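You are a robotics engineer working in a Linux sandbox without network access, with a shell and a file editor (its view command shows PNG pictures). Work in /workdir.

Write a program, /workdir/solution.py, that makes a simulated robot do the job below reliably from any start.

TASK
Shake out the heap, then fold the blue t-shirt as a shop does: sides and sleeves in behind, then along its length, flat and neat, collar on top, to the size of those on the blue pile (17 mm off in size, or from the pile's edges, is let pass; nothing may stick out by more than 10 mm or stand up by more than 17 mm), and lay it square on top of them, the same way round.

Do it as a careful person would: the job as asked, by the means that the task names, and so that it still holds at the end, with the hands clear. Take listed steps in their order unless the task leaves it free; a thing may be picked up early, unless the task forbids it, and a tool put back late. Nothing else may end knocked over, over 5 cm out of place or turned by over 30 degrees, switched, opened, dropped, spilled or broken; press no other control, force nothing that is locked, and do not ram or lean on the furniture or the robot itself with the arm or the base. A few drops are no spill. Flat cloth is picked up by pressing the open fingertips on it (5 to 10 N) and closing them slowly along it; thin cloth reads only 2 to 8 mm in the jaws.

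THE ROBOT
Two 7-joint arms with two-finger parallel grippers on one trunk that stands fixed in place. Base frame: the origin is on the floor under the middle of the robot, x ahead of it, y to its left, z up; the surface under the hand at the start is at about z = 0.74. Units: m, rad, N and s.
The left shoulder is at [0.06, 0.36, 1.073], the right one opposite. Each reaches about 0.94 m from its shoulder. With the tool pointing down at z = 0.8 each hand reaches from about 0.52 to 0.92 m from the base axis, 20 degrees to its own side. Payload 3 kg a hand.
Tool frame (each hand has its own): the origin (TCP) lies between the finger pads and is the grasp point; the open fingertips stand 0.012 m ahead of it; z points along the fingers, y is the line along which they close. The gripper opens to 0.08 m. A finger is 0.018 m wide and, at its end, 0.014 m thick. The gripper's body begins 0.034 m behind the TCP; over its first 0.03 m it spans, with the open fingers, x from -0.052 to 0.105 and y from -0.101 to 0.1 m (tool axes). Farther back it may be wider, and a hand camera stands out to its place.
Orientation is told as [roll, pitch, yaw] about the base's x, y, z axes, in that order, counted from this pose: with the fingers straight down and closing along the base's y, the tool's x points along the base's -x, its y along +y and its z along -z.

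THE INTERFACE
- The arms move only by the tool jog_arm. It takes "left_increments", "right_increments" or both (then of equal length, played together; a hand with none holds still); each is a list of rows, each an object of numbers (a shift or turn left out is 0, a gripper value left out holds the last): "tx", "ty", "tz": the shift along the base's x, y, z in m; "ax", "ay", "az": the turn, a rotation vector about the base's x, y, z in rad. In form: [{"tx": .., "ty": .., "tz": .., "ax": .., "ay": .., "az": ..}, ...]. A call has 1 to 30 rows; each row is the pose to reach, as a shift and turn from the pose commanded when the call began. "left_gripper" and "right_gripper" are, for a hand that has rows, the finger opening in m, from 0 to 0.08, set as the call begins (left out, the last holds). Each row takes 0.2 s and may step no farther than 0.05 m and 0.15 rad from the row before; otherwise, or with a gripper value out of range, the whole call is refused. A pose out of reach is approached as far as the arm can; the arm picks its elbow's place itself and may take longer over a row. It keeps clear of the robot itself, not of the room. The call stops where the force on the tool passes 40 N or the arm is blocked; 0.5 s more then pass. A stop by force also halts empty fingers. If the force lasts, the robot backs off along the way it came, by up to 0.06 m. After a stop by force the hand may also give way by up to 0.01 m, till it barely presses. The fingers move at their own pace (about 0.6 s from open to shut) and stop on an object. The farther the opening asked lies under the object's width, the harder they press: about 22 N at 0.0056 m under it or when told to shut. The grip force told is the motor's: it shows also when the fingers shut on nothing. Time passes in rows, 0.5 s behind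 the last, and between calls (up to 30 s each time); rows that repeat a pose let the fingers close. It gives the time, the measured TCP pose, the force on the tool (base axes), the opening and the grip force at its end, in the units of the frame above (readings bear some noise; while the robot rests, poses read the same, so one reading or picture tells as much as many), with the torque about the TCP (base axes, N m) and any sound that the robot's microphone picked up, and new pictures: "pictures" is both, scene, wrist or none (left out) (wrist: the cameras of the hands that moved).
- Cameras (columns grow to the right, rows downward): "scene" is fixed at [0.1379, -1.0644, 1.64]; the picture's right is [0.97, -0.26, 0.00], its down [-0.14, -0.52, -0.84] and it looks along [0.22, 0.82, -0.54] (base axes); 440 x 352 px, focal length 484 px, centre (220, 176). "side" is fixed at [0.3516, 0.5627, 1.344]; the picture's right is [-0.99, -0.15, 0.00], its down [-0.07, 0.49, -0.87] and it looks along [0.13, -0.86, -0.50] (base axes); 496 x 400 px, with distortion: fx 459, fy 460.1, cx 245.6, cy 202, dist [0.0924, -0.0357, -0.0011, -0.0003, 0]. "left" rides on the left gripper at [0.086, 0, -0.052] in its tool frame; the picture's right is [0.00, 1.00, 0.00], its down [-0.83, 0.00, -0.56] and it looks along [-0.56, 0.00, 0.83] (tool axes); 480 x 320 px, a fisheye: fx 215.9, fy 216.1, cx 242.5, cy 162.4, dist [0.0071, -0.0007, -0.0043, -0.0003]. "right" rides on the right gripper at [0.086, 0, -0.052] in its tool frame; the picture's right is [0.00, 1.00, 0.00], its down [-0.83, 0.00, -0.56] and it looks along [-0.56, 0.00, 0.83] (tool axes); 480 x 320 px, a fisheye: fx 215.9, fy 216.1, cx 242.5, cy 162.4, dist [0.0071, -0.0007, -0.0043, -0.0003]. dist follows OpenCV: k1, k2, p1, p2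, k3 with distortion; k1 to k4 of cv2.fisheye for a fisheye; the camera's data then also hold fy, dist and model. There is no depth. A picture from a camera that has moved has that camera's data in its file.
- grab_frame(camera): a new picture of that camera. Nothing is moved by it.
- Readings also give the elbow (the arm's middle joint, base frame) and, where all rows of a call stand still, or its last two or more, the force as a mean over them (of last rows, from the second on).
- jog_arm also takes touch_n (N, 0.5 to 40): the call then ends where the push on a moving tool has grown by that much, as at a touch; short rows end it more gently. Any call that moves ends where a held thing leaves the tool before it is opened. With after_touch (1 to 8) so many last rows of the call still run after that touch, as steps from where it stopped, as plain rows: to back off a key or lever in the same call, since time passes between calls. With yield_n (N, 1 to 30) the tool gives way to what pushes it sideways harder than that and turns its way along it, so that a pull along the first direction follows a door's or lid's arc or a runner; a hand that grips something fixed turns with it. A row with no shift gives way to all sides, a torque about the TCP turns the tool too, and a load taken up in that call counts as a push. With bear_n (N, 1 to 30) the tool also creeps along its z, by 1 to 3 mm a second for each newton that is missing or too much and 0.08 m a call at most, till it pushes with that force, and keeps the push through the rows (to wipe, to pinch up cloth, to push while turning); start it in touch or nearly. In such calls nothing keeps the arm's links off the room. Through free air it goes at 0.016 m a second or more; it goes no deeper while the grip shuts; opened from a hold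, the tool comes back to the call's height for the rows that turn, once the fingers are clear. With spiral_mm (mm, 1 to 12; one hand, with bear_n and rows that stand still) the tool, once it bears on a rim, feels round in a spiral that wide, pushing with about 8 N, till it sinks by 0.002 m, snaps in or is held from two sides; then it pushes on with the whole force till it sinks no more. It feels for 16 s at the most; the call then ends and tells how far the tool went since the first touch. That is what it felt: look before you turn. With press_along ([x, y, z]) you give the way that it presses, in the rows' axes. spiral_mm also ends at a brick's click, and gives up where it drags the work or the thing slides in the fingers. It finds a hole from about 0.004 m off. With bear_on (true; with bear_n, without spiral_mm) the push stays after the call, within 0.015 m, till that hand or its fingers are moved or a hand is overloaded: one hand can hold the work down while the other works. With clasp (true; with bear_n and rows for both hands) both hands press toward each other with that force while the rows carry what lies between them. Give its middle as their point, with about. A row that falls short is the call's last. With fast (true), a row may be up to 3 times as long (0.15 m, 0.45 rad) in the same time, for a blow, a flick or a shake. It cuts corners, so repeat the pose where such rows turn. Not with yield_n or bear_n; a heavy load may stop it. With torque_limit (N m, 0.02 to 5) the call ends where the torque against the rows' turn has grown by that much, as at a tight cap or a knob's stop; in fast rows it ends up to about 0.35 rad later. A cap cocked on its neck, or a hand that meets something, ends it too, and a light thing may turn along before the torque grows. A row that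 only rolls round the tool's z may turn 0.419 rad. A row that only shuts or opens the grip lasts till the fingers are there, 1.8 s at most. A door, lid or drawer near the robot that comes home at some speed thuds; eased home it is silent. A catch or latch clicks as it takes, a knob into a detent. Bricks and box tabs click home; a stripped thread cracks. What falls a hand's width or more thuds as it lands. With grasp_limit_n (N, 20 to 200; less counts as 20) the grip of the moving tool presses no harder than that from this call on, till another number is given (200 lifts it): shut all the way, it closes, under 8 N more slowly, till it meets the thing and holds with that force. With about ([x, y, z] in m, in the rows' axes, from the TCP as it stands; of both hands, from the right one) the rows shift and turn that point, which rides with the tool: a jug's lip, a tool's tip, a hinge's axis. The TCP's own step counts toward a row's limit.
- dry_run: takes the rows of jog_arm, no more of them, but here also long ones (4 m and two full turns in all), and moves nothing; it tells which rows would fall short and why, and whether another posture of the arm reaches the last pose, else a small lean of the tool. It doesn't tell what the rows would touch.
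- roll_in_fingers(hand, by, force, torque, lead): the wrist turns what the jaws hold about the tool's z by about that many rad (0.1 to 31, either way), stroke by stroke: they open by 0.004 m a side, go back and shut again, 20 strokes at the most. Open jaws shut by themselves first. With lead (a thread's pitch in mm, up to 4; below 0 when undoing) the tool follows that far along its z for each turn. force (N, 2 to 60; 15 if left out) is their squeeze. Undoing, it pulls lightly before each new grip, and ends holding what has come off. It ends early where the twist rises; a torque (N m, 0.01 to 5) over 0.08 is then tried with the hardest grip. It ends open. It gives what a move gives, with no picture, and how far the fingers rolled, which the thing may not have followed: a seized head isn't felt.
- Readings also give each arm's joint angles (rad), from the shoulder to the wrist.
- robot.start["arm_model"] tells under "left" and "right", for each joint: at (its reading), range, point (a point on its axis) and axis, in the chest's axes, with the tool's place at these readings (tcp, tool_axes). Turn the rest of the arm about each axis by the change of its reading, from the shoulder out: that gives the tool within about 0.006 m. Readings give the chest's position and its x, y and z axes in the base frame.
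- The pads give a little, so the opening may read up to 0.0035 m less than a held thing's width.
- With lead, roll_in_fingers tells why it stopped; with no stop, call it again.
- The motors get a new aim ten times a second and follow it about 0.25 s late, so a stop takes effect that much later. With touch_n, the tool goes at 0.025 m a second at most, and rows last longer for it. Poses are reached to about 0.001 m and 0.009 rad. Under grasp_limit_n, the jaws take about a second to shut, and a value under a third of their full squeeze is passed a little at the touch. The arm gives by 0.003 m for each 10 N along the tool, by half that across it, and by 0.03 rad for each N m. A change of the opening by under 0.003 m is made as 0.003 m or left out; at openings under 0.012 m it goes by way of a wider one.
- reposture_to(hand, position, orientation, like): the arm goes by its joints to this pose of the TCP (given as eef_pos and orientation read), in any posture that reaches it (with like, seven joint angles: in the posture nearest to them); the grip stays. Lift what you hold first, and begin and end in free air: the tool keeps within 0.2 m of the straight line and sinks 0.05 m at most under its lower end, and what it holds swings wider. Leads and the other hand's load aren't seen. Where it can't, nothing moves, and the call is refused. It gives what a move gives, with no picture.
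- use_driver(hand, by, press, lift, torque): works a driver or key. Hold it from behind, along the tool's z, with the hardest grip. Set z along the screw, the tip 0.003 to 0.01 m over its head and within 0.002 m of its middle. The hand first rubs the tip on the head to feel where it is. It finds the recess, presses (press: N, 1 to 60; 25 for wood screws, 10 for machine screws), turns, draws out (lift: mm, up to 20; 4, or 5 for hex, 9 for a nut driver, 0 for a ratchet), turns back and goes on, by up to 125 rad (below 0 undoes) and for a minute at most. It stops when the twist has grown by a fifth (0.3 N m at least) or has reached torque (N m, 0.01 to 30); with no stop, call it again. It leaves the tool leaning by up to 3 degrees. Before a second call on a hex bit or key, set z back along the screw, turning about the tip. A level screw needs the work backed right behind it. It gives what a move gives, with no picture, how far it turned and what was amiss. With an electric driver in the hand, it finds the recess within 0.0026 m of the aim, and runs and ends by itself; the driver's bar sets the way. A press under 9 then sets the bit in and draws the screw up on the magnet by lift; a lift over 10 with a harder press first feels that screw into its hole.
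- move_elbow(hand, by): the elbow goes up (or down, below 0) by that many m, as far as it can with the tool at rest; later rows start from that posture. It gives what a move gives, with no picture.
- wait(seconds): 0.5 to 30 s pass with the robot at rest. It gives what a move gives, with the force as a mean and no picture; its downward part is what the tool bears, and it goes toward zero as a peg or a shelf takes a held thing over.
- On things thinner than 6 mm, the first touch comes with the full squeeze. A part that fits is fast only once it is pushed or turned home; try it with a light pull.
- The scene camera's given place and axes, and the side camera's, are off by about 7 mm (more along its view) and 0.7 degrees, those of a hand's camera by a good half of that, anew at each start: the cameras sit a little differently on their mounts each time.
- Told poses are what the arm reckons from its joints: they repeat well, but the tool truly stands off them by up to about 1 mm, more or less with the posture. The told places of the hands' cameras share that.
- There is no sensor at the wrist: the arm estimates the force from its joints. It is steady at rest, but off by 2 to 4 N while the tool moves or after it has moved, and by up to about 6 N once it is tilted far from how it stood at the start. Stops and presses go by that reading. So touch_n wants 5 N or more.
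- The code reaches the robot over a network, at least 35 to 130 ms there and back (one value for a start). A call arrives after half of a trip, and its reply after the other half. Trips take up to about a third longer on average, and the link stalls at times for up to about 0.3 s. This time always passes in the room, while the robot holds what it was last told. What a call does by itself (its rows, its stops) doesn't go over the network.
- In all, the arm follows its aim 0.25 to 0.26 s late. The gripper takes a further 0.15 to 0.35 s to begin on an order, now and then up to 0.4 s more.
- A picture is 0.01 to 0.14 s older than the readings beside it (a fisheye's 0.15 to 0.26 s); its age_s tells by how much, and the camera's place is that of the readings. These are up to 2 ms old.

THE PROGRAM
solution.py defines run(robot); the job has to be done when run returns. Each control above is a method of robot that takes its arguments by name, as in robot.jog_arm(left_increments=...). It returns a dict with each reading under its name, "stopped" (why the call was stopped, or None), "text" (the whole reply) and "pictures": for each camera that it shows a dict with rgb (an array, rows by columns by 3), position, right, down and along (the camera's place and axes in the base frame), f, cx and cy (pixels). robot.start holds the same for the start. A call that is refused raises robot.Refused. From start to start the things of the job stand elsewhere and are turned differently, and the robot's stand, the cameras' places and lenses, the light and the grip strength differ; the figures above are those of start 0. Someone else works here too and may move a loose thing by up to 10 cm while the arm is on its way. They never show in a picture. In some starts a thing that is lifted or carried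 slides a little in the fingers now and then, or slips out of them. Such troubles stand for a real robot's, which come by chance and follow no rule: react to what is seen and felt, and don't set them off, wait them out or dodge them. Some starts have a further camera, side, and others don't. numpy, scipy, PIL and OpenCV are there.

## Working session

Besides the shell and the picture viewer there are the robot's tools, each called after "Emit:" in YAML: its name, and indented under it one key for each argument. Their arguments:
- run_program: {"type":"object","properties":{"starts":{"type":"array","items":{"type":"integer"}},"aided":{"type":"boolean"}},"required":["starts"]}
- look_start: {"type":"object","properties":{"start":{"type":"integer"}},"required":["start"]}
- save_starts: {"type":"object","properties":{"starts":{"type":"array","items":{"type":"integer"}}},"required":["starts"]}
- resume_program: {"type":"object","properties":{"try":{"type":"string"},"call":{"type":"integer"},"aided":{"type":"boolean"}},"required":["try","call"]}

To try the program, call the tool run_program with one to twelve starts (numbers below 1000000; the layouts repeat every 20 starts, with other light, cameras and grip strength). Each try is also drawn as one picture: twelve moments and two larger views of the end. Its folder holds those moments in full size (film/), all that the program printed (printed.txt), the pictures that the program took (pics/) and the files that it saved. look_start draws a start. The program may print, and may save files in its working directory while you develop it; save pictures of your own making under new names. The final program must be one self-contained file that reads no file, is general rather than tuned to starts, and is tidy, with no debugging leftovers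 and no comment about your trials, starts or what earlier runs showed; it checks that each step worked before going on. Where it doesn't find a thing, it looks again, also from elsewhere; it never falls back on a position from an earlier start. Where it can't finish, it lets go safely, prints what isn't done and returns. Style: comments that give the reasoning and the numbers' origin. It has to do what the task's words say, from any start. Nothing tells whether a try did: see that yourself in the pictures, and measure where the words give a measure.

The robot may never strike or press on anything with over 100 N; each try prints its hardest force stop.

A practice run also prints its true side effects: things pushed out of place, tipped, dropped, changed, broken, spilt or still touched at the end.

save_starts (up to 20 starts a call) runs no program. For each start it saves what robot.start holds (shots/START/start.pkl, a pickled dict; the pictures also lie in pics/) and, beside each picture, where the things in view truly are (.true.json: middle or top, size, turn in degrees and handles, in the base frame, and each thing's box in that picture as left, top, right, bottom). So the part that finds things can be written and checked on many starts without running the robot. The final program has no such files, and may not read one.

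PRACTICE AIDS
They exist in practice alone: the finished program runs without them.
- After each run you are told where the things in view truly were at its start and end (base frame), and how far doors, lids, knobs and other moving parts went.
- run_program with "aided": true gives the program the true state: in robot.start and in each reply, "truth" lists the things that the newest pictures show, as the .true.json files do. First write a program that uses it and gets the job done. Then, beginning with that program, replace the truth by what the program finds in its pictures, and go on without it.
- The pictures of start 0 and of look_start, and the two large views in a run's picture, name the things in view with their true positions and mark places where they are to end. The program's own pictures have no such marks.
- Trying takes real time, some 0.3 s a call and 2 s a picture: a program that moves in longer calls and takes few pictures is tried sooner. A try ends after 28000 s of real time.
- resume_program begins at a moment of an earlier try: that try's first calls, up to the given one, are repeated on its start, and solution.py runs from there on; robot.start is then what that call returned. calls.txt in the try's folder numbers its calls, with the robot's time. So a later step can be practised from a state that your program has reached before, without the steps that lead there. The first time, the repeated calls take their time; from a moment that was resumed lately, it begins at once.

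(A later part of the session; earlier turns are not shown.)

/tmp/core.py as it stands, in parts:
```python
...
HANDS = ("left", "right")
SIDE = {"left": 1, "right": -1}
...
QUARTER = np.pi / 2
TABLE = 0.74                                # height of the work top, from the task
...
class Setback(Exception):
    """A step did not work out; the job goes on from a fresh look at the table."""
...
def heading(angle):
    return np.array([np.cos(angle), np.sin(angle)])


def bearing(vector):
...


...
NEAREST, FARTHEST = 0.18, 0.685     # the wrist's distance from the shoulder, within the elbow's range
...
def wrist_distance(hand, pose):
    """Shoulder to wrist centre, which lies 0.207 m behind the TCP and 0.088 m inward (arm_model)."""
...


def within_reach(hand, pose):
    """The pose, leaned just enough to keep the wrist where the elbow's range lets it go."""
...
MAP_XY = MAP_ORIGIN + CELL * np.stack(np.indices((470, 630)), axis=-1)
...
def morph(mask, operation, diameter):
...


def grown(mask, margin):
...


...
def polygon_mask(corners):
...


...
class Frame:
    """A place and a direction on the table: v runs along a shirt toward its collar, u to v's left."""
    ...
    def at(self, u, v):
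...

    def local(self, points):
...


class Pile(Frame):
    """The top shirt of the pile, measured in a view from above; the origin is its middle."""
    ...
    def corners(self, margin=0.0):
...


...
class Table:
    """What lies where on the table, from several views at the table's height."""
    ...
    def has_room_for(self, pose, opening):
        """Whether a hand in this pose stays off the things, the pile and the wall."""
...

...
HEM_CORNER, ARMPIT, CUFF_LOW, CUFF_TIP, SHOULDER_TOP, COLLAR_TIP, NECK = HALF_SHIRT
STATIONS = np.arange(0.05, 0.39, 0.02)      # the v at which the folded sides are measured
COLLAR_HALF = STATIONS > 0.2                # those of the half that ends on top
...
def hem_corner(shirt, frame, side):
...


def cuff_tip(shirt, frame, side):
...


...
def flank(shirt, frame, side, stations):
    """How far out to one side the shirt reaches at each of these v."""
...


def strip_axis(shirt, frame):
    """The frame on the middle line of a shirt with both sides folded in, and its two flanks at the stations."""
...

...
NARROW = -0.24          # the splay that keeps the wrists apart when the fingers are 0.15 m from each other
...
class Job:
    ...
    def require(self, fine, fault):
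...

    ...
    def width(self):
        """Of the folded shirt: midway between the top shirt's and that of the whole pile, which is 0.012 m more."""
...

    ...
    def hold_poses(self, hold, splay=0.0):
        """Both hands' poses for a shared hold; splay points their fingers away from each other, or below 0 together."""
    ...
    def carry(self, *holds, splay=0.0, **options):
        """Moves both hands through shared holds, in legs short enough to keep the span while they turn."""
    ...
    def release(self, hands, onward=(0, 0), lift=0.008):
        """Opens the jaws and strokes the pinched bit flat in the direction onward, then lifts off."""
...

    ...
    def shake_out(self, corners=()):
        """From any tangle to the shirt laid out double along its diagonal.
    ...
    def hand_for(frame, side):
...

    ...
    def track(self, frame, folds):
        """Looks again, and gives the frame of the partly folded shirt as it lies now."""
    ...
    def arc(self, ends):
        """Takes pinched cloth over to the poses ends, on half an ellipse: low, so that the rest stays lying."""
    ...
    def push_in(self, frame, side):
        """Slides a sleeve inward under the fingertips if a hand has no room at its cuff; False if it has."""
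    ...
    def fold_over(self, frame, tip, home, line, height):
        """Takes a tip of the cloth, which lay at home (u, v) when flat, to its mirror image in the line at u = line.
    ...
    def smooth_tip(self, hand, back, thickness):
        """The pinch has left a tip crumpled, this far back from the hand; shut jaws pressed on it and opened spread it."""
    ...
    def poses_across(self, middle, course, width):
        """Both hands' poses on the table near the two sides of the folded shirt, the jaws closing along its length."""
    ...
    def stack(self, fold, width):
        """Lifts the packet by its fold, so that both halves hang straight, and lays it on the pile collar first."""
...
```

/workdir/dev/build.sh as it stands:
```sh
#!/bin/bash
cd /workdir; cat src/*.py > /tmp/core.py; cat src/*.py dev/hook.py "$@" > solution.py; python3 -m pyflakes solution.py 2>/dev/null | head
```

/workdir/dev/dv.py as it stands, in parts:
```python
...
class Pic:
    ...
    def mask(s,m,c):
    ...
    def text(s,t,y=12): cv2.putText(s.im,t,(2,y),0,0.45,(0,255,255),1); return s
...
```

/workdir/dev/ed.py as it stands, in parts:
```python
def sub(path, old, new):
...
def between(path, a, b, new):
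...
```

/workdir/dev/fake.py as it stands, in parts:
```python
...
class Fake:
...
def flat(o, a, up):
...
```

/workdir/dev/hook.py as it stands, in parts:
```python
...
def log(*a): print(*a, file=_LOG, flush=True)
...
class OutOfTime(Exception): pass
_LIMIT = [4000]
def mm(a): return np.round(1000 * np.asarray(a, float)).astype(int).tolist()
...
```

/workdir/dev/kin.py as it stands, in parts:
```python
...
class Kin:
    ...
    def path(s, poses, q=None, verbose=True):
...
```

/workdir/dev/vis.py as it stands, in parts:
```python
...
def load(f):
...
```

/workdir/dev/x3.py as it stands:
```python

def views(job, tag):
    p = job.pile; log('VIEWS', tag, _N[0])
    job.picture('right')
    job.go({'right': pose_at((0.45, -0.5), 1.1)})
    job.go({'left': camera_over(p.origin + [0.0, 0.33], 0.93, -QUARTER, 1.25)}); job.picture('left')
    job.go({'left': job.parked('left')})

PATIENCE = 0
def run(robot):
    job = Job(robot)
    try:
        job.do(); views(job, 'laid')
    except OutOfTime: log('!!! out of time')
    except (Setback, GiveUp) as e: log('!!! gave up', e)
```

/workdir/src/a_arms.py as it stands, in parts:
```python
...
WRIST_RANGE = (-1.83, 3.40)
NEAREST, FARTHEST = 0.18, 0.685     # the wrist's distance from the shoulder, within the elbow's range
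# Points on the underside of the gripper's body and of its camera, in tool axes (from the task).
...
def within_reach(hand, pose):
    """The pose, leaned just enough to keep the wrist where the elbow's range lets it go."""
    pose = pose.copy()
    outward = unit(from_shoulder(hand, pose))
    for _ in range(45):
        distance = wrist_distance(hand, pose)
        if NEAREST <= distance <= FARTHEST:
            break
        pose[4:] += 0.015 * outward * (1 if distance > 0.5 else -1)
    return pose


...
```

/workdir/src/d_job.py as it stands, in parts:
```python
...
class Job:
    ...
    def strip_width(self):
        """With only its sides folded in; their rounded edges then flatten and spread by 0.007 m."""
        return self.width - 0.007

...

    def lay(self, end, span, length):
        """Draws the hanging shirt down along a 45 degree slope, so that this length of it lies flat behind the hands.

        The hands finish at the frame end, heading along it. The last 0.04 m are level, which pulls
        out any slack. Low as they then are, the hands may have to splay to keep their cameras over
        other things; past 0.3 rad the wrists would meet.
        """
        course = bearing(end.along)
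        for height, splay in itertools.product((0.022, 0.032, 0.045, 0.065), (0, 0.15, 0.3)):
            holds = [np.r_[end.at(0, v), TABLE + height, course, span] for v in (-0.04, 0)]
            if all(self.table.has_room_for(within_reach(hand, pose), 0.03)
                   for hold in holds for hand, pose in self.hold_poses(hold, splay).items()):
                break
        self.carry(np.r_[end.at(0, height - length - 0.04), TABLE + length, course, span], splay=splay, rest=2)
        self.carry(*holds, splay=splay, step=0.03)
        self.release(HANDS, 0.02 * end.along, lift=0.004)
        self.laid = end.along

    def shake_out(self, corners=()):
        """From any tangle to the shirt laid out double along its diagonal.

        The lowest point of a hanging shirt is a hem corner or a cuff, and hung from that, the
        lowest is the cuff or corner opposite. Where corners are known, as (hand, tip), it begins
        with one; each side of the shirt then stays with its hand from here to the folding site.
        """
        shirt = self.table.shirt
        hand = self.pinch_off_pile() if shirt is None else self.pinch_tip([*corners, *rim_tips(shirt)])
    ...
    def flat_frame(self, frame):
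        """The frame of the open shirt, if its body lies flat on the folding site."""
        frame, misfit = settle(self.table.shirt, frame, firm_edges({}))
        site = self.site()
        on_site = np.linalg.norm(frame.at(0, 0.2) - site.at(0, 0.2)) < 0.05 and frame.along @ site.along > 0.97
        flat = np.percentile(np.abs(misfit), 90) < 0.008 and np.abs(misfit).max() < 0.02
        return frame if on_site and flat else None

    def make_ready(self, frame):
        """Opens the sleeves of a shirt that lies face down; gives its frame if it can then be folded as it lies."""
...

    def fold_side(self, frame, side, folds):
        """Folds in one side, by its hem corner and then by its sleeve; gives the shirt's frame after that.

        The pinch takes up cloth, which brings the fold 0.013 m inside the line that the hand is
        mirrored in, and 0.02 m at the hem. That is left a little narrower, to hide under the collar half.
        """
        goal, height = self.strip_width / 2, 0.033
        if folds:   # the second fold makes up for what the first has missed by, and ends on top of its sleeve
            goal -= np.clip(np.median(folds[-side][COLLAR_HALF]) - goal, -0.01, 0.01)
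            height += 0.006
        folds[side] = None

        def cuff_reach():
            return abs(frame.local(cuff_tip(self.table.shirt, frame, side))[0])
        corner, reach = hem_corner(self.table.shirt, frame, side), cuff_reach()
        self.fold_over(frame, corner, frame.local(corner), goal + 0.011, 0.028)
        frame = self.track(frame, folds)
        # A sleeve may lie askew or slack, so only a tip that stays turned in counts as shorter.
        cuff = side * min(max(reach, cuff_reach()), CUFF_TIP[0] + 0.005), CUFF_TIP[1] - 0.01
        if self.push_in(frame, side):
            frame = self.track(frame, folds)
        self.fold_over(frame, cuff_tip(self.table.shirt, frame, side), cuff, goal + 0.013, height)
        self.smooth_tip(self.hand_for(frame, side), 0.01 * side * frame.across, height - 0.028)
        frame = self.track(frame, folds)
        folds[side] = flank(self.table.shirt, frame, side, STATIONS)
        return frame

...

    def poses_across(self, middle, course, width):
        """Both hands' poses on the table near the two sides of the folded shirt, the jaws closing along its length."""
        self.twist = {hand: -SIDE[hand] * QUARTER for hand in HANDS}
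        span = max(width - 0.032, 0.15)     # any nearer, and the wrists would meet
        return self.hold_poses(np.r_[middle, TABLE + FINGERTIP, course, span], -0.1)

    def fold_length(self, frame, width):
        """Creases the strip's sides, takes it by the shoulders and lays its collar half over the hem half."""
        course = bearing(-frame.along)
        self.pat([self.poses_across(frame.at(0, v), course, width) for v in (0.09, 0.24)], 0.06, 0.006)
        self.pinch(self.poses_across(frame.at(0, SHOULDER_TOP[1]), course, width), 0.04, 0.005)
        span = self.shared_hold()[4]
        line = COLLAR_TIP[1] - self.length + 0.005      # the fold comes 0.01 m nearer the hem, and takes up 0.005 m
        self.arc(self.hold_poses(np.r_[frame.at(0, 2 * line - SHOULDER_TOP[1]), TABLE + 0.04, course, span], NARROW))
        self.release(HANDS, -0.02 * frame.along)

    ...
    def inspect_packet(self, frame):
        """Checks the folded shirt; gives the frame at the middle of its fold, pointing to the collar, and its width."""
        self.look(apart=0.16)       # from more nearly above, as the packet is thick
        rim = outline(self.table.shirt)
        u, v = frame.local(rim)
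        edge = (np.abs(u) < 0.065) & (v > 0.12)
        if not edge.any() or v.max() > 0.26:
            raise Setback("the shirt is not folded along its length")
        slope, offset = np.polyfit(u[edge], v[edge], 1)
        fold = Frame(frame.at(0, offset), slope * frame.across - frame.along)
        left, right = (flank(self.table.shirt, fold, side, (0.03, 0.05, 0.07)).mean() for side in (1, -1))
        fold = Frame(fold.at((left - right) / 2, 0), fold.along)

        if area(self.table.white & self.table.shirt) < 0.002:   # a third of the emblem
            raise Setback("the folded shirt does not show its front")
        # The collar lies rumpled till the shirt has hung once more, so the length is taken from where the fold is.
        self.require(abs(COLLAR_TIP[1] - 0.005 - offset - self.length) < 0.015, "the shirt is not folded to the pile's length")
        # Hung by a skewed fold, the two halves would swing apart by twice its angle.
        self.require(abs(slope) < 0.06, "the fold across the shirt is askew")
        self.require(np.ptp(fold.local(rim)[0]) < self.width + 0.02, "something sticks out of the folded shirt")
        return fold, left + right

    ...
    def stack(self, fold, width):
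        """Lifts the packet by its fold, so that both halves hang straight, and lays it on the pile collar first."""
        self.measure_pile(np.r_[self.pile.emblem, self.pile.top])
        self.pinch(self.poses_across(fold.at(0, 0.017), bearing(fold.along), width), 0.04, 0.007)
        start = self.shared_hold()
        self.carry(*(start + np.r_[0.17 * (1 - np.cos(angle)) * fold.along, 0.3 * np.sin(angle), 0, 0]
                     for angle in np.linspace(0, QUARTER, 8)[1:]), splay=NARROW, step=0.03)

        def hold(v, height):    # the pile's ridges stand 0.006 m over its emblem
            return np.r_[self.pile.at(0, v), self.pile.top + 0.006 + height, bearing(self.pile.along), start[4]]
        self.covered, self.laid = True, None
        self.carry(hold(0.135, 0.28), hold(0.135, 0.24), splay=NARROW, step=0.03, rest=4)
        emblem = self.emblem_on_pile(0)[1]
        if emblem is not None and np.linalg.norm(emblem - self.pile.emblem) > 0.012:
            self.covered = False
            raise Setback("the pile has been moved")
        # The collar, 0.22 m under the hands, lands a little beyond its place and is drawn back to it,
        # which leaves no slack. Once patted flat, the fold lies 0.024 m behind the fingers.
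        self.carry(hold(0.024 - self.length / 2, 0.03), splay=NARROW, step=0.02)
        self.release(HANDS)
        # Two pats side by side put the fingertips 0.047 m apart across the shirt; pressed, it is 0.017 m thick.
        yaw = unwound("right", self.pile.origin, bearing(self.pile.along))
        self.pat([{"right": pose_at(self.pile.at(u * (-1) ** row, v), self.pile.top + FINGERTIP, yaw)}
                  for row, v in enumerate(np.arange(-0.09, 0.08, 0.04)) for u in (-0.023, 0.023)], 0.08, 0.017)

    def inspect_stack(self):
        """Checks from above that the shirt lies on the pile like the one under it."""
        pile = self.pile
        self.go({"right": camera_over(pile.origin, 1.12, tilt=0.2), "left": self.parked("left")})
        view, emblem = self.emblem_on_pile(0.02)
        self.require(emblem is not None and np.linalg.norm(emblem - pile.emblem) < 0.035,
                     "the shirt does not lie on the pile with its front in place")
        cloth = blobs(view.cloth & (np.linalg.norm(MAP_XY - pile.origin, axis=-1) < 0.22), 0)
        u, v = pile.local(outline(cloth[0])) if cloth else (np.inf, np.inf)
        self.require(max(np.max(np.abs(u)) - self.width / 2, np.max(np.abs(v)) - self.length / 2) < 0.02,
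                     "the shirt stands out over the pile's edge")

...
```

```bash
cd /workdir && cat dev/ed.py && python3 - <<'E'
import sys; sys.path.insert(0,'dev')
from ed import *
sub(A,"NEAREST, FARTHEST = 0.18, 0.685     # the wrist's distance from the shoulder, within the elbow's range",
      "NEAREST, FARTHEST = 0.18, 0.705     # the wrist's distance from the shoulder; a straight arm spans 0.719 m")
sub(A,'''    for _ in range(45):
        distance = wrist_distance(hand, pose)
        if NEAREST <= distance <= FARTHEST:
            break
''','''    while np.linalg.norm(pose[4:]) < 1.15:      # past that, leaning gains no more reach
        distance = wrist_distance(hand, pose)
        if NEAREST <= distance <= FARTHEST:
            break
''')
between(D,'    def lay(self, end, span, length):','    def shake_out(self','''    def laying_holds(self, end, span):
        """The last two holds of a lay and the hands' splay, as low and as near to the frame end as there is room.

        The hands may have to splay to keep their cameras over other things; past 0.3 rad the wrists would meet.
        """
        options = itertools.product(np.arange(-0.06, 0.07, 0.015), (0, -0.02, -0.04), (0.022, 0.032, 0.045, 0.065), (0, 0.15, 0.3))
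        for u, v, height, splay in sorted(options, key=lambda option: np.abs(option) @ [1, 1, 1, 0.03]):
            holds = [np.r_[end.at(u, v + run), TABLE + height, bearing(end.along), span] for run in (-0.04, 0, 0.02)]
            if all(self.table.has_room_for(within_reach(hand, pose), 0.03)
                   for hold in holds for hand, pose in self.hold_poses(hold, splay).items()):
                return holds[:2], splay
        raise Setback("no room for the hands to lay the shirt down")

    def lay(self, end, span, length):
        """Draws the hanging shirt down along a 45 degree slope, so that this length of it lies flat behind the hands.

        The hands finish at the frame end, heading along it. The last 0.04 m are level, which pulls
        out any slack, and 0.02 m more stroke the pinched tips flat.
        """
        holds, splay = self.laying_holds(end, span)
        drop = TABLE + length - holds[0][2]
        self.carry(holds[0] + np.r_[-drop * end.along, drop, 0, 0], splay=splay, rest=2)
        self.carry(*holds, splay=splay, step=0.03)
        self.release(HANDS, 0.02 * end.along, lift=0.004)
        self.laid = end.along

''')
sub(D,'''        flat = np.percentile(np.abs(misfit), 90) < 0.008 and np.abs(misfit).max() < 0.02
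        return frame if on_site and flat else None
''','''        flat = np.percentile(np.abs(misfit), 90) < 0.008 and np.abs(misfit).max() < 0.02
        hem_open = all(frame.local(hem_corner(self.table.shirt, frame, side))[1] < 0.02 for side in (1, -1))
        return frame if on_site and flat and hem_open else None
''')
between(D,'    def fold_side(self, frame, side, folds):','    def poses_across(','''    def fold_hem(self, frame, side, line, folds):
        corner = hem_corner(self.table.shirt, frame, side)
        self.fold_over(frame, corner, frame.local(corner), line, 0.028)
        return self.track(frame, folds)

    def fold_side(self, frame, side, folds):
        """Folds in one side, by its hem corner and then by its sleeve; gives the shirt's frame after that.

        The pinch takes up cloth, which brings the fold 0.014 m inside the line that the hand is
        mirrored in, and 0.02 m at the hem. That is left a little narrower, to hide under the collar half.
        """
        goal, height = self.strip_width / 2, 0.033
        if folds:   # the second fold makes up for what the first has missed by, and ends on top of its sleeve
            goal -= np.clip(np.median(folds[-side][COLLAR_HALF]) - goal, -0.01, 0.01)
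            height += 0.006
        folds[side] = None
        hem_line = min(goal, self.strip_width / 2) + 0.013      # a narrower flap may not turn over

        def cuff_reach():
            return abs(frame.local(cuff_tip(self.table.shirt, frame, side))[0])
        reach = cuff_reach()
        frame = self.fold_hem(frame, side, hem_line, folds)
        # A sleeve may lie askew or slack, so only a tip that stays turned in counts as shorter. Its
        # end is drawn toward the collar less than the hem corner, which it would otherwise drag along.
        cuff = side * min(max(reach, cuff_reach()), CUFF_TIP[0] + 0.005), CUFF_TIP[1] - 0.016
        if self.push_in(frame, side):
            frame = self.track(frame, folds)
        self.fold_over(frame, cuff_tip(self.table.shirt, frame, side), cuff, goal + 0.014, height)
        self.smooth_tip(self.hand_for(frame, side), 0.01 * side * frame.across, height - 0.028)
        frame = self.track(frame, folds)
        if flank(self.table.shirt, frame, side, STATIONS[:2]).max() > goal + 0.03:      # the hem corner has sprung back
            frame = self.fold_hem(frame, side, hem_line - 0.008, folds)
        folds[side] = flank(self.table.shirt, frame, side, STATIONS)
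        return frame

    def fold_sides(self, frame):
        """Folds both sides onto the back; gives the frame of the strip's middle line, and its width."""
        folds = {}
        for side in (1, -1):
            frame = self.fold_side(frame, side, folds)
        axis, flanks = strip_axis(self.table.shirt, frame)
        widths = flanks.sum(axis=0)[COLLAR_HALF]
        self.require(np.abs(widths - self.strip_width).max() < 0.015, "the shirt is not folded to the pile's width")
        self.require(flanks.max() < np.median(widths) / 2 + 0.012, "a side of the shirt is not folded straight")
        return axis, np.median(widths)

''')
sub(D,'''rounded edges then flatten and spread by 0.007 m."""
        return self.width - 0.007''','''rounded edges then flatten and spread by about 0.009 m."""
        return self.width - 0.009''')
sub(D,'''        line = COLLAR_TIP[1] - self.length + 0.005      # the fold comes 0.01 m nearer the hem, and takes up 0.005 m
        self.arc(self.hold_poses(np.r_[frame.at(0, 2 * line - SHOULDER_TOP[1]), TABLE + 0.04, course, span], NARROW))
''','''        # Measured on the cloth: the fold comes 0.019 m nearer the hem than the line that the hands are
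        # mirrored in and takes up 0.014 m; on the side that was folded in first it comes nearer still.
        line = COLLAR_TIP[1] - self.length + 0.005
        end = np.r_[frame.at(0, 2 * line - SHOULDER_TOP[1]), TABLE + 0.04, course - 0.09, span]
        self.arc(self.hold_poses(end, NARROW))
''')
sub(D,"abs(COLLAR_TIP[1] - 0.005 - offset - self.length) < 0.015","abs(COLLAR_TIP[1] - 0.014 - offset - self.length) < 0.012")
sub(D,"abs(slope) < 0.06","abs(slope) < 0.1")
sub(D,"self.carry(hold(0.135, 0.28), hold(0.135, 0.24), splay=NARROW, step=0.03, rest=4)","self.carry(hold(0.1, 0.27), hold(0.112, 0.222), splay=NARROW, step=0.03, rest=4)")
sub(D,'''        # The collar, 0.22 m under the hands, lands a little beyond its place and is drawn back to it,
        # which leaves no slack. Once patted flat, the fold lies 0.024 m behind the fingers.
        self.carry(hold(0.024 - self.length / 2, 0.03), splay=NARROW, step=0.02)''','''        # The collar, 0.21 m under the hands, lands in its place, and a 45 degree slope from there
        # leaves no slack. Once patted flat, the fold lies 0.028 m behind the fingers.
        self.carry(hold(0.028 - self.length / 2, 0.03), splay=NARROW, step=0.02)''')
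sub(D,"np.max(np.abs(v)) - self.length / 2) < 0.02,","np.max(np.abs(v)) - self.length / 2) < 0.018,")
E
python3 dev/fake.py 2>&1 | tail -20; cat dev/fake.py | head -60
```

```text
def sub(path, old, new):
    s=open(path).read(); assert s.count(old)==1,(path,old[:60],s.count(old)); open(path,'w').write(s.replace(old,new))
def between(path, a, b, new):
    s=open(path).read(); i=s.index(a); j=s.index(b,i) if b else len(s); open(path,'w').write(s[:i]+new+s[j:])
A='/workdir/src/a_arms.py'; B='/workdir/src/b_eyes.py'; C='/workdir/src/c_shape.py'; D='/workdir/src/d_job.py'; H='/workdir/dev/hook.py'
    OVER tip [-235, 333] home [-235, 325] line 99 end [3, 320] yaw off 0
=== look at call 249 area=0.0731
    FRAME 249 [722, 48] -0.1 [1, -1]
    FLANK 1 [86, 86, 86, 86, 86, 86, 86, 86, 86, 86, 84, 84, 87, 79]
    FLANK -1 [90, 90, 90, 90, 90, 90, 90, 90, 90, 90, 90, 90, 87, 83]
    STRIP [722, 50] width 176 [176, 176, 176, 176, 176, 176, 176, 176, 176, 176, 176, 174, 174, 174, 174, 176, 174] off [0, 0, 0, 0, 0, 0, 0, 0, 0, 0, 0, -1, 1, 1, 1, 0, -1]
>>> fold_length at call 249 t=342.2
=== look at call 263 area=0.0366
    PACKET [-90, 90, 0, 204]
    FOLD [516, 50] -0.0 width 180 at v [0, 206] skew 0.0
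>>> stack at call 263 t=362.4
>>> measure_pile at call 263 t=362.4
    PILE {"origin": [0.4406, -0.3297], "along": [0.9799, 0.1994], "across": [-0.1994, 0.9799], "width": 0.1748, "length": 0.2136, "top": 0.7766, "emblem": [0.4077, -0.3366]}
    EMBLEM 0 [0, -34] [0, -34]
>>> inspect_stack at call 280 t=399.7
    EMBLEM 0.02 [0, -32] [0, -34]
    ONPILE [-83, 83, -102, 101]
VIEWS laid 283
[287] snap left picture<views
[288] go<views  t=406.6 real=10 L[0.45, 0.42, 1.08, 0.0, -0.0, 0.0] w=0.08 F=[0.0, 0.0, 0.0] 
"""A kinematic stand-in for the robot, with a drawn table, to catch crashes before a real run."""
import sys, os, pickle, copy; sys.path[:0] = ['/workdir', '/workdir/dev']; os.makedirs('/tmp/fake', exist_ok=True); os.chdir('/tmp/fake')
import numpy as np, cv2, solution as S
from scipy.spatial.transform import Rotation as Rot
ST = pickle.load(open('/workdir/shots/0/start.pkl', 'rb'))
BLUE, WOOD, WHITE = (55, 90, 160), (200, 150, 90), (230, 228, 220)
def inpoly(P, poly):
    m = S.polygon_mask(poly); return S.sample(m, P)
class Fake:
    class Refused(Exception): pass
    def __init__(s, shapes):
        s.start = copy.deepcopy(ST); s.st = {k: v for k, v in s.start.items() if k != 'pictures'}; s.shapes = shapes; s.k = 0; s.stopped = None
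        for h in S.HANDS: s.st[h + '_joint angles'] = [0] * 7
    def R(s, h): return Rot.from_euler('xyz', s.st[h + '_orientation']).as_matrix() @ S.FINGERS_DOWN
    def out(s, **k): return {**copy.deepcopy(s.st), 'stopped': None, 'text': '', **k}
    def jog_arm(s, **a):
        held = all(0.001 < s.st[h + '_width'] < 0.02 for h in S.HANDS); anyheld = any(0.001 < s.st[h + '_width'] < 0.02 for h in S.HANDS)
        for h in S.HANDS:
            rows = a.get(h + '_increments')
            if not rows: continue
            assert len(rows) <= 30
            last = np.zeros(6); k = 3 if a.get('fast') else 1
            for r in rows:
                v = np.array([r[c] for c in ('tx', 'ty', 'tz', 'ax', 'ay', 'az')])
                assert np.linalg.norm(v[:3] - last[:3]) <= 0.05 * k + 1e-6, ('long', v, last)
                assert (Rot.from_rotvec(v[3:]) * Rot.from_rotvec(last[3:]).inv()).magnitude() <= 0.15 * k + 1e-6, ('turn', v, last)
                last = v
            if 'touch_n' in a: last = last * 0.7
            R = Rot.from_rotvec(last[3:]).as_matrix() @ s.R(h)
            s.st[h + '_eef_pos'] = (np.array(s.st[h + '_eef_pos']) + last[:3]).tolist(); s.st[h + '_orientation'] = Rot.from_matrix(R @ S.FINGERS_DOWN).as_euler('xyz').tolist()
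            if h + '_gripper' in a: s.st[h + '_width'] = max(a[h + '_gripper'], 0.004 * ('grasp_limit_n' in a))
        if anyheld and not any(0.001 < s.st[h + '_width'] < 0.02 for h in S.HANDS): s.k += 1
        s.st['time'] = round(s.st['time'] + 0.2 * len(rows or a.get('left_increments')) + 0.5, 1)
        return s.out(stopped='touch' if 'touch_n' in a else None)
    def reposture_to(s, **a): return s.out()
    def wait(s, **a): return s.out()
    def grab_frame(s, camera):
        p = dict(ST['pictures'][camera]); R = s.R(camera); p['position'] = np.array(s.st[camera + '_eef_pos']) + R @ S.CAMERA_ON_HAND
        c, n = np.cos(S.CAMERA_SLANT), np.sin(S.CAMERA_SLANT)
        p['right'], p['down'], p['along'] = R[:, 1], R @ [-c, 0, -n], R @ [-n, 0, c]
        u, v = np.meshgrid((np.arange(480) - p['cx']) / p['f'], (np.arange(320) - p['cy']) / p['fy']); t = np.hypot(u, v) + 1e-9
        d = (np.sin(t) / t)[..., None] * (u[..., None] * p['right'] + v[..., None] * p['down']) + np.cos(t)[..., None] * p['along']
        def hit(z): return p['position'][:2] + d[..., :2] * ((z - p['position'][2]) / np.minimum(d[..., 2:], -1e-3))
        P = hit(0.74); im = np.full((320, 480, 3), 150, np.uint8); im[(P[..., 0] > 0.255) & (P[..., 0] < 0.895) & (P[..., 1] > -0.52)] = WOOD
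        im[(P[..., 0] > 0.3) & (P[..., 0] < 0.7) & (P[..., 1] > 0.345)] = (30, 130, 120); im[(P[..., 0] > 0.64) & (P[..., 0] < 0.87) & (P[..., 1] < -0.22)] = WHITE
        polys, ball = s.shapes[min(s.k, len(s.shapes) - 1)]
        for q in polys: im[inpoly(P, q)] = BLUE
        if ball is not None: im[np.linalg.norm(P - ball, axis=-1) < 0.046] = WHITE
        P = hit(0.777); F = S.Frame((0.44, -0.33), S.heading(0.2)); u, v = F.local(P)
        im[(abs(u) < 0.088) & (abs(v) < 0.107)] = BLUE; im[np.hypot(u, v + 0.033) < 0.046] = WHITE; im[(abs(u) < 0.055) & (abs(v + 0.095) < 0.006)] = WHITE
        p['rgb'] = cv2.GaussianBlur(im, (0, 0), 0.7); return s.out(pictures={camera: p})
def flat(o, a, up):
    F = S.Frame(o, S.heading(a)); return [F.at(*S.SHIRT.T)], (F.at(0, 0.3) if up else None)
if __name__ == '__main__':
    heap = ([np.array([[0.35, -0.15], [0.5, -0.15], [0.53, 0], [0.4, 0.05]])], None)
    diag = ([np.array([[0.64, -0.19], [0.33, -0.04], [0.38, 0.17], [0.53, 0.27], [0.64, 0.31]])], None)
    X = flat((0.72, 0.05), np.pi, False); F = S.Frame((0.72, 0.05), (-1, 0))
    def cut(lo, hi, v0=0): return [F.at(np.clip(S.SHIRT[:, 0], lo, hi), np.maximum(S.SHIRT[:, 1], v0))], None
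    pack = ([F.at(np.array([-0.09, 0.09, 0.09, -0.09]), np.array([0, 0, 0.205, 0.205]))], F.at(0, 0.11))
    shapes = [heap, diag, flat((0.35, 0.05), 0, False), diag, flat((0.35, 0.05), 0, True), X, X, cut(-1, 0.09), cut(-1, 0.09), cut(-0.09, 0.09), pack, ([], None)]
```

```bash
cd /workdir && dev/build.sh dev/x3.py; python3 dev/fake.py 2>&1 | grep -vE '^\[|FLANK|Q ' | tail -32; sed -n 60,80p dev/fake.py; ls runs | cut -c1-3 | uniq -c | tr '\n' ' '; nproc; for d in runs/034*; do echo $d $(stat -c '%w %y' $d/log.txt | cut -c12-19,47-55); done
```

```text
>>> fold_sides at call 186 t=267.9
>>> fold_side at call 186 t=267.9
    OVER tip [152, 6] home [152, 6] line 98 end [41, 28] yaw off 0
=== look at call 197 area=0.1399
    FRAME 197 [721, 48] -0.1 [1]
>>> push_in at call 197 t=281.6 1
    OVER tip [234, 331] home [237, 319] line 99 end [-38, 327] yaw off 0
=== look at call 213 area=0.1066
    FRAME 213 [722, 47] -0.3 [1]
>>> fold_side at call 213 t=300.4
    OVER tip [-155, 5] home [-155, 5] line 97 end [-35, 28] yaw off 0
=== look at call 224 area=0.1066
    FRAME 224 [722, 48] -0.3 [1, -1]
>>> push_in at call 224 t=314.3 -1
=== look at call 233 area=0.1066
    FRAME 233 [722, 48] -0.3 [1, -1]
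    OVER tip [-235, 333] home [-235, 319] line 98 end [5, 314] yaw off 0
=== look at call 249 area=0.0731
    FRAME 249 [722, 48] -0.1 [1, -1]
    STRIP [722, 50] width 176 [176, 176, 176, 176, 176, 176, 176, 176, 176, 176, 176, 174, 174, 174, 174, 176, 174] off [0, 0, 0, 0, 0, 0, 0, 0, 0, 0, 0, -1, 1, 1, 1, 0, -1]
>>> fold_length at call 249 t=342.2
=== look at call 263 area=0.0366
    PACKET [-90, 90, 0, 204]
    FOLD [516, 50] -0.0 width 180 at v [0, 206] skew 0.0
>>> stack at call 263 t=362.4
>>> measure_pile at call 263 t=362.4
    PILE {"origin": [0.4406, -0.3297], "along": [0.9799, 0.1994], "across": [-0.1994, 0.9799], "width": 0.1748, "length": 0.2136, "top": 0.7766, "emblem": [0.4077, -0.3366]}
    EMBLEM 0 [0, -34] [0, -34]
>>> inspect_stack at call 280 t=399.5
    EMBLEM 0.02 [0, -32] [0, -34]
    ONPILE [-83, 83, -102, 101]
VIEWS laid 283
    shapes = [heap, diag, flat((0.35, 0.05), 0, False), diag, flat((0.35, 0.05), 0, True), X, X, cut(-1, 0.09), cut(-1, 0.09), cut(-0.09, 0.09), pack, ([], None)]
    S.run(Fake(shapes)); os.system("grep -E '^(>>>|!!!|===|VIEW|    [-A-Z])' /tmp/fake/log.txt | cut -c1-200; grep '^\\[' /tmp/fake/log.txt | tail -2")
      1 002       1 003       4 004       1 005       1 006       1 007       1 008       1 009       1 010       1 011       1 012       1 013       1 014       1 015       1 016       1 017       1 018      12 019       8 020      12 021       1 022       1 023       1 024       1 025       1 026       1 027       8 028       1 029       8 030       1 031       1 032       1 033       8 034 2
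runs/034_start40 12:16:27 13:01:49
runs/034_start42 12:16:26 13:32:45
runs/034_start43 12:16:26 12:53:08
runs/034_start44 12:16:26 12:52:27
runs/034_start47 12:16:51 13:24:12
runs/034_start50 12:16:26 13:24:30
runs/034_start53 12:16:27 13:27:58
runs/034_start59 12:16:53 13:23:57
```

```bash
cd /workdir && for d in runs/021* runs/019*; do echo $d $(stat -c '%w %y' $d/log.txt | cut -c12-19,47-55) $(grep -oE 't=[0-9.]+ real=[0-9]+' $d/log.txt | tail -1); done; cat > /tmp/t3.py <<'E'
import sys,os; sys.path[:0]=['/workdir','/workdir/dev']
import fake; from fake import *
# far piles: rows must stay legal
for o,a in (((0.486,-0.447),-6),((0.559,-0.343),-15),((0.58,-0.45),-15)):
    r=Fake([([],None)]); j=S.Job(r)
    class P(S.Frame): pass
    j.pile=P(o,S.heading(np.radians(a))); j.pile.top=0.776; j.pile.width=0.176; j.pile.length=0.214; j.pile.emblem=j.pile.at(0,-0.032)
    j.measure_pile=lambda e:None; j.emblem_on_pile=lambda h:(None,None)
    j.stack(S.Frame((0.55,-0.04),(1,0)),0.18)
    os.system("grep 'carry<stack' /tmp/fake/log.txt | tail -3 | cut -c1-200")
E
python3 /tmp/t3.py
```

```text
runs/021_start0 04:45:18 05:40:00 t=296.9 real=3278
runs/021_start1 04:45:49 05:45:12 t=299.6 real=3561
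runs/021_start10 04:45:18 05:36:27 t=220.1 real=3064
runs/021_start11 04:45:19 05:39:26 t=248.8 real=3244
runs/021_start2 04:45:16 05:47:50 t=304.3 real=3751
runs/021_start3 04:45:52 05:45:53 t=350.1 real=3601
runs/021_start4 04:45:47 05:36:50 t=272.3 real=3059
runs/021_start5 04:45:50 05:37:42 t=250.4 real=3108
runs/021_start6 04:45:16 05:52:14 t=438.1 real=4018
runs/021_start7 04:45:48 05:37:54 t=226.8 real=3123
runs/021_start8 04:45:50 05:45:49 t=340.0 real=3596
runs/021_start9 04:45:18 05:36:00 t=245.6 real=3037
runs/019_start0 03:26:22 03:27:37 t=30.0 real=68
runs/019_start10 03:26:21 03:27:42 t=32.6 real=74
runs/019_start13 03:24:47 03:26:33 t=33.2 real=96
runs/019_start14 03:26:09 03:27:34 t=32.5 real=79
runs/019_start15 03:26:22 03:27:40 t=30.0 real=72
runs/019_start16 03:24:46 03:26:30 t=33.8 real=95
runs/019_start18 03:24:45 03:26:26 t=32.3 real=92
runs/019_start19 03:26:40 03:27:57 t=32.6 real=70
runs/019_start3 03:24:48 03:26:34 t=32.6 real=94
runs/019_start4 03:24:48 03:26:28 t=29.9 real=92
runs/019_start5 03:26:10 03:27:30 t=31.2 real=74
runs/019_start7 03:24:43 03:26:24 t=32.1 real=93
[5] carry<stack  t=9.3 real=0 L[0.737, 0.035, 1.066, -1.571, -0.0, -0.24] w=0.004 F=[0.0, 0.0, 0.0] R[0.737, -0.115, 1.066, 1.571, -0.0, 0.24] w=0.004 F=[0.0, 0.0, 0.0] 
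[6] carry<stack  t=14.0 real=0 L[0.605, -0.384, 1.004, -1.676, 0.418, -0.844] w=0.004 F=[0.0, 0.0, 0.0] R[0.59, -0.533, 1.004, 1.466, 0.025, 0.239] w=0.004 F=[0.0, 0.0, 0.0] 
[7] carry<stack  t=17.3 real=0 L[0.411, -0.364, 0.812, -1.676, -0.025, -0.239] w=0.004 F=[0.0, 0.0, 0.0] R[0.396, -0.513, 0.812, 1.466, 0.025, 0.239] w=0.004 F=[0.0, 0.0, 0.0] 
[19] carry<stack  t=9.3 real=0 L[0.737, 0.035, 1.066, -1.571, -0.0, -0.24] w=0.004 F=[0.0, 0.0, 0.0] R[0.737, -0.115, 1.066, 1.571, -0.0, 0.24] w=0.004 F=[0.0, 0.0, 0.0] 
[20] carry<stack  t=13.4 real=0 L[0.687, -0.3, 1.004, -1.833, 0.382, -0.699] w=0.004 F=[0.0, 0.0, 0.0] R[0.648, -0.444, 1.004, 1.309, 0.062, 0.232] w=0.004 F=[0.0, 0.0, 0.0] 
[21] carry<stack  t=16.7 real=0 L[0.498, -0.249, 0.812, -1.833, -0.062, -0.232] w=0.004 F=[0.0, 0.0, 0.0] R[0.459, -0.394, 0.812, 1.309, 0.062, 0.232] w=0.004 F=[0.0, 0.0, 0.0] Traceback (most recent call last):
  File "/tmp/t3.py", line 9, in <module>
    j.stack(S.Frame((0.55,-0.04),(1,0)),0.18)
    ~~~~~~~^^^^^^^^^^^^^^^^^^^^^^^^^^^^^^^^^^
  File "/workdir/solution.py", line 1482, in wrapper
    try: r = f(self, *a, **k)
             ~^^^^^^^^^^^^^^^
  File "/workdir/solution.py", line 1381, in stack
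    self.carry(hold(0.1, 0.27), hold(0.112, 0.222), splay=NARROW, step=0.03, rest=4)
    ~~~~~~~~~~^^^^^^^^^^^^^^^^^^^^^^^^^^^^^^^^^^^^^^^^^^^^^^^^^^^^^^^^^^^^^^^^^^^^^^
  File "/workdir/solution.py", line 943, in carry
    self.arms.move(*waypoints, **options)
    ~~~~~~~~~~~~~~^^^^^^^^^^^^^^^^^^^^^^^
  File "/workdir/solution.py", line 208, in move
    self.follow({hand: path[1:] + path[-1:] * rest for hand, path in paths.items()}, opening, **options)
    ~~~~~~~~~~~^^^^^^^^^^^^^^^^^^^^^^^^^^^^^^^^^^^^^^^^^^^^^^^^^^^^^^^^^^^^^^^^^^^^^^^^^^^^^^^^^^^^^^^^^
  File "/workdir/solution.py", line 183, in follow
    reply = self.call("jog_arm", **arguments, **options)
  File "/workdir/solution.py", line 1442, in _logged
    try: res = _call(self, name, **kw)
               ~~~~~^^^^^^^^^^^^^^^^^^
  File "/workdir/solution.py", line 145, in call
    reply = getattr(self.robot, name)(**arguments)
  File "/workdir/dev/fake.py", line 26, in jog_arm
    assert (Rot.from_rotvec(v[3:]) * Rot.from_rotvec(last[3:]).inv()).magnitude() <= 0.15 * k + 1e-6, ('turn', v, last)
           ^^^^^^^^^^^^^^^^^^^^^^^^^^^^^^^^^^^^^^^^^^^^^^^^^^^^^^^^^^^^^^^^^^^^^^^^^^^^^^^^^^^^^^^^^
AssertionError: ('turn', array([-0.03070512, -0.32851003, -0.0105    , -0.5150888 , -0.55647286,
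       -0.11401873]), array([-0.0281324 , -0.30102817, -0.009625  , -0.39931247, -0.44002711,
       -0.11751973]))
```

```bash
cd /workdir && python3 - <<'E'
import sys; sys.path.insert(0,'dev')
from ed import *
sub(D,"self.carry(hold(0.1, 0.27), hold(0.112, 0.222), splay=NARROW, step=0.03, rest=4)","self.carry(hold(0.1, 0.27), hold(0.112, 0.222), splay=NARROW, step=0.02, rest=4)")
sub(H,"_LIMIT = [4000]","_LIMIT = [3500]")
E
dev/build.sh dev/x3.py; python3 /tmp/t3.py 2>&1 | tail -4; cat > /tmp/t4.py <<'E'
# laying options on real maps
import sys,glob,re,time; sys.path[:0]=['/tmp','/workdir/dev']
from dv import *
import core
for d in sorted(glob.glob('/workdir/runs/034_start*')):
    L=open(d+'/log.txt').read(); P=json.loads(re.findall(r'PILE (\{.*\})',L)[0])
    f=sorted(glob.glob(d+'/map_*.npz'))[2]; z=np.load(f)
    pile=Frame(P['origin'],P['along']); pile.width,pile.length,pile.top=P['width'],P['length'],P['top']
    T=Table.__new__(Table); T.edge=float(z['edge']); T.wall=T.edge+0.64
    things,on=grown(morph(z['things'],cv2.MORPH_CLOSE,0.04),0.006),polygon_mask(Pile.corners(pile,0.012))
    T.height=np.select([MAP_XY[...,0]>T.wall-0.015,things,on],[1.0,T.TALL,pile.top-TABLE+0.004],0.0)
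    j=Job.__new__(Job); j.table=T; j.twist={h:-SIDE[h]*QUARTER for h in HANDS}; m=float(z['middle']); out=[]
    for end,span in ((Frame((min(T.edge+0.43,0.72),m),(1,0)),0.455),(Frame((T.edge+0.45,m),(1,0)),0.302)):
        t=time.time()
        try: h,s=j.laying_holds(end,span); out.append((np.round(h[1][:3]-np.r_[end.origin,TABLE],3).tolist(),s,round(time.time()-t,1)))
        except Setback: out.append(('none',round(time.time()-t,1)))
    print(d[-7:],round(m,3),out)
E
python3 /tmp/t4.py
```

```text
           ^^^^^^^^^^^^^^^^^^^^^^^^^^^^^^^^^^^^^^^^^^^^^^^^^^^^^^^^^^^^^^^^^^^^^^^^^^^^^^^^^^^^^^^^^
AssertionError: ('turn', array([-0.03242026, -0.34683127, -0.01108333, -0.67976323, -0.72884907,
       -0.09392673]), array([-0.03070512, -0.32851003, -0.0105    , -0.5150888 , -0.55647286,
       -0.11401873]))
start40 0.045 [([0.0, 0.0, 0.032], 0.3, 0.0), ([0.0, 0.0, 0.022], 0, 0.0)]
start42 0.05 [([0.0, 0.0, 0.032], 0.3, 0.0), ([0.0, 0.0, 0.022], 0, 0.0)]
start43 0.065 [([0.0, 0.0, 0.045], 0.15, 0.0), ([0.0, 0.0, 0.022], 0.15, 0.0)]
start44 0.055 [([0.0, 0.0, 0.032], 0.3, 0.0), ([0.0, 0.0, 0.022], 0, 0.0)]
start47 -0.035 [([0.0, 0.0, 0.045], 0.15, 0.0), ([0.0, 0.0, 0.022], 0.15, 0.0)]
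start50 0.05 [([0.0, 0.0, 0.032], 0.3, 0.0), ([0.0, 0.0, 0.022], 0, 0.0)]
start53 -0.025 [([0.0, 0.0, 0.045], 0.3, 0.0), ([0.0, 0.0, 0.022], 0.3, 0.0)]
start59 -0.035 [([0.0, 0.0, 0.032], 0.3, 0.0), ([0.0, 0.0, 0.022], 0, 0.0)]
```

```bash
cd /workdir && cat > dev/things.py <<'E'
import sys,glob; sys.path[:0]=['/tmp','/workdir/dev']
from dv import *
tiles=[]
for a in sys.argv[1:]:
    d,sel=a.split(':')
    for n in sel.split(','):
        z=np.load(f'/workdir/runs/{d}/map_{int(n):03d}.npz')
        p=Pic(z['im'][...,::-1],(0.2,0.98),(-0.62,0.5),1).mask(z['things'],(0,0,255)).mask(z['shirt'],(0,255,0)).text(f"{d[-7:]} {n} {float(z['middle']):.3f}")
        tiles.append(p.im)
while len(tiles)%3: tiles.append(tiles[0]*0)
cv2.imwrite('/workdir/view/m.png',np.vstack([np.hstack(tiles[i:i+3]) for i in range(0,len(tiles),3)]))
E
python3 - <<'E'
import numpy as np,glob
for d in sorted(glob.glob('/workdir/runs/034_start*')):
    print(d[-7:],[(f[-7:-4],int(1000*np.load(f)['middle'])) for f in sorted(glob.glob(d+'/map_*.npz'))])
E
python3 dev/things.py 034_start47:66,239,278,294 034_start53:260,298
```

```text
start40 [('028', 50), ('068', 45), ('085', 45), ('113', 45), ('129', 45), ('144', 45), ('151', 45), ('163', 45), ('180', 45), ('191', 45), ('201', 45), ('218', 45), ('235', 45)]
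start42 [('029', 50), ('067', 50), ('083', 50), ('121', 50), ('137', 50), ('166', 50), ('183', 50), ('223', 50), ('238', 50), ('266', 60), ('282', 70), ('297', 75), ('304', 80), ('315', 80), ('331', 80), ('342', 80), ('352', 80), ('368', 80), ('382', 80)]
start43 [('029', 50), ('070', 65), ('086', 65), ('105', 65), ('121', 65), ('133', 65), ('152', 65), ('166', 65), ('178', 65), ('197', 65), ('214', 65)]
start44 [('029', 50), ('067', 55), ('084', 55), ('099', 55), ('106', 55), ('117', 55), ('133', 55), ('144', 55), ('160', 55), ('174', 55)]
start47 [('028', 50), ('066', -34), ('082', -34), ('109', -34), ('125', -24), ('140', -39), ('147', -39), ('158', -39), ('174', -39), ('185', -39), ('194', -39), ('210', -39), ('224', -39), ('239', -39), ('278', 0), ('294', -89), ('311', -89), ('350', -64), ('365', -64)]
start50 [('028', 50), ('070', 50), ('088', 50), ('104', 50), ('120', 50), ('138', 50), ('152', 50), ('171', 50), ('185', 50), ('197', 50), ('216', 50), ('233', 50), ('248', 50), ('289', 55), ('307', 45), ('322', 45), ('340', 45), ('369', 45), ('386', 45)]
start53 [('030', 50), ('071', -29), ('088', -24), ('103', -24), ('129', -24), ('145', -24), ('160', -24), ('167', -24), ('178', -24), ('194', -24), ('205', -24), ('214', -24), ('230', -24), ('244', -24), ('260', -24), ('298', -44), ('314', -54), ('329', -44), ('339', -44), ('350', -44), ('366', -44), ('377', -44), ('386', -44), ('402', -44), ('419', -44), ('435', -44)]
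start59 [('028', 50), ('067', -34), ('083', -34), ('098', -34), ('125', -34), ('143', -34), ('158', -34), ('174', -34), ('191', -34), ('232', -34), ('250', -34), ('267', -29), ('284', -24), ('324', -14)]
```

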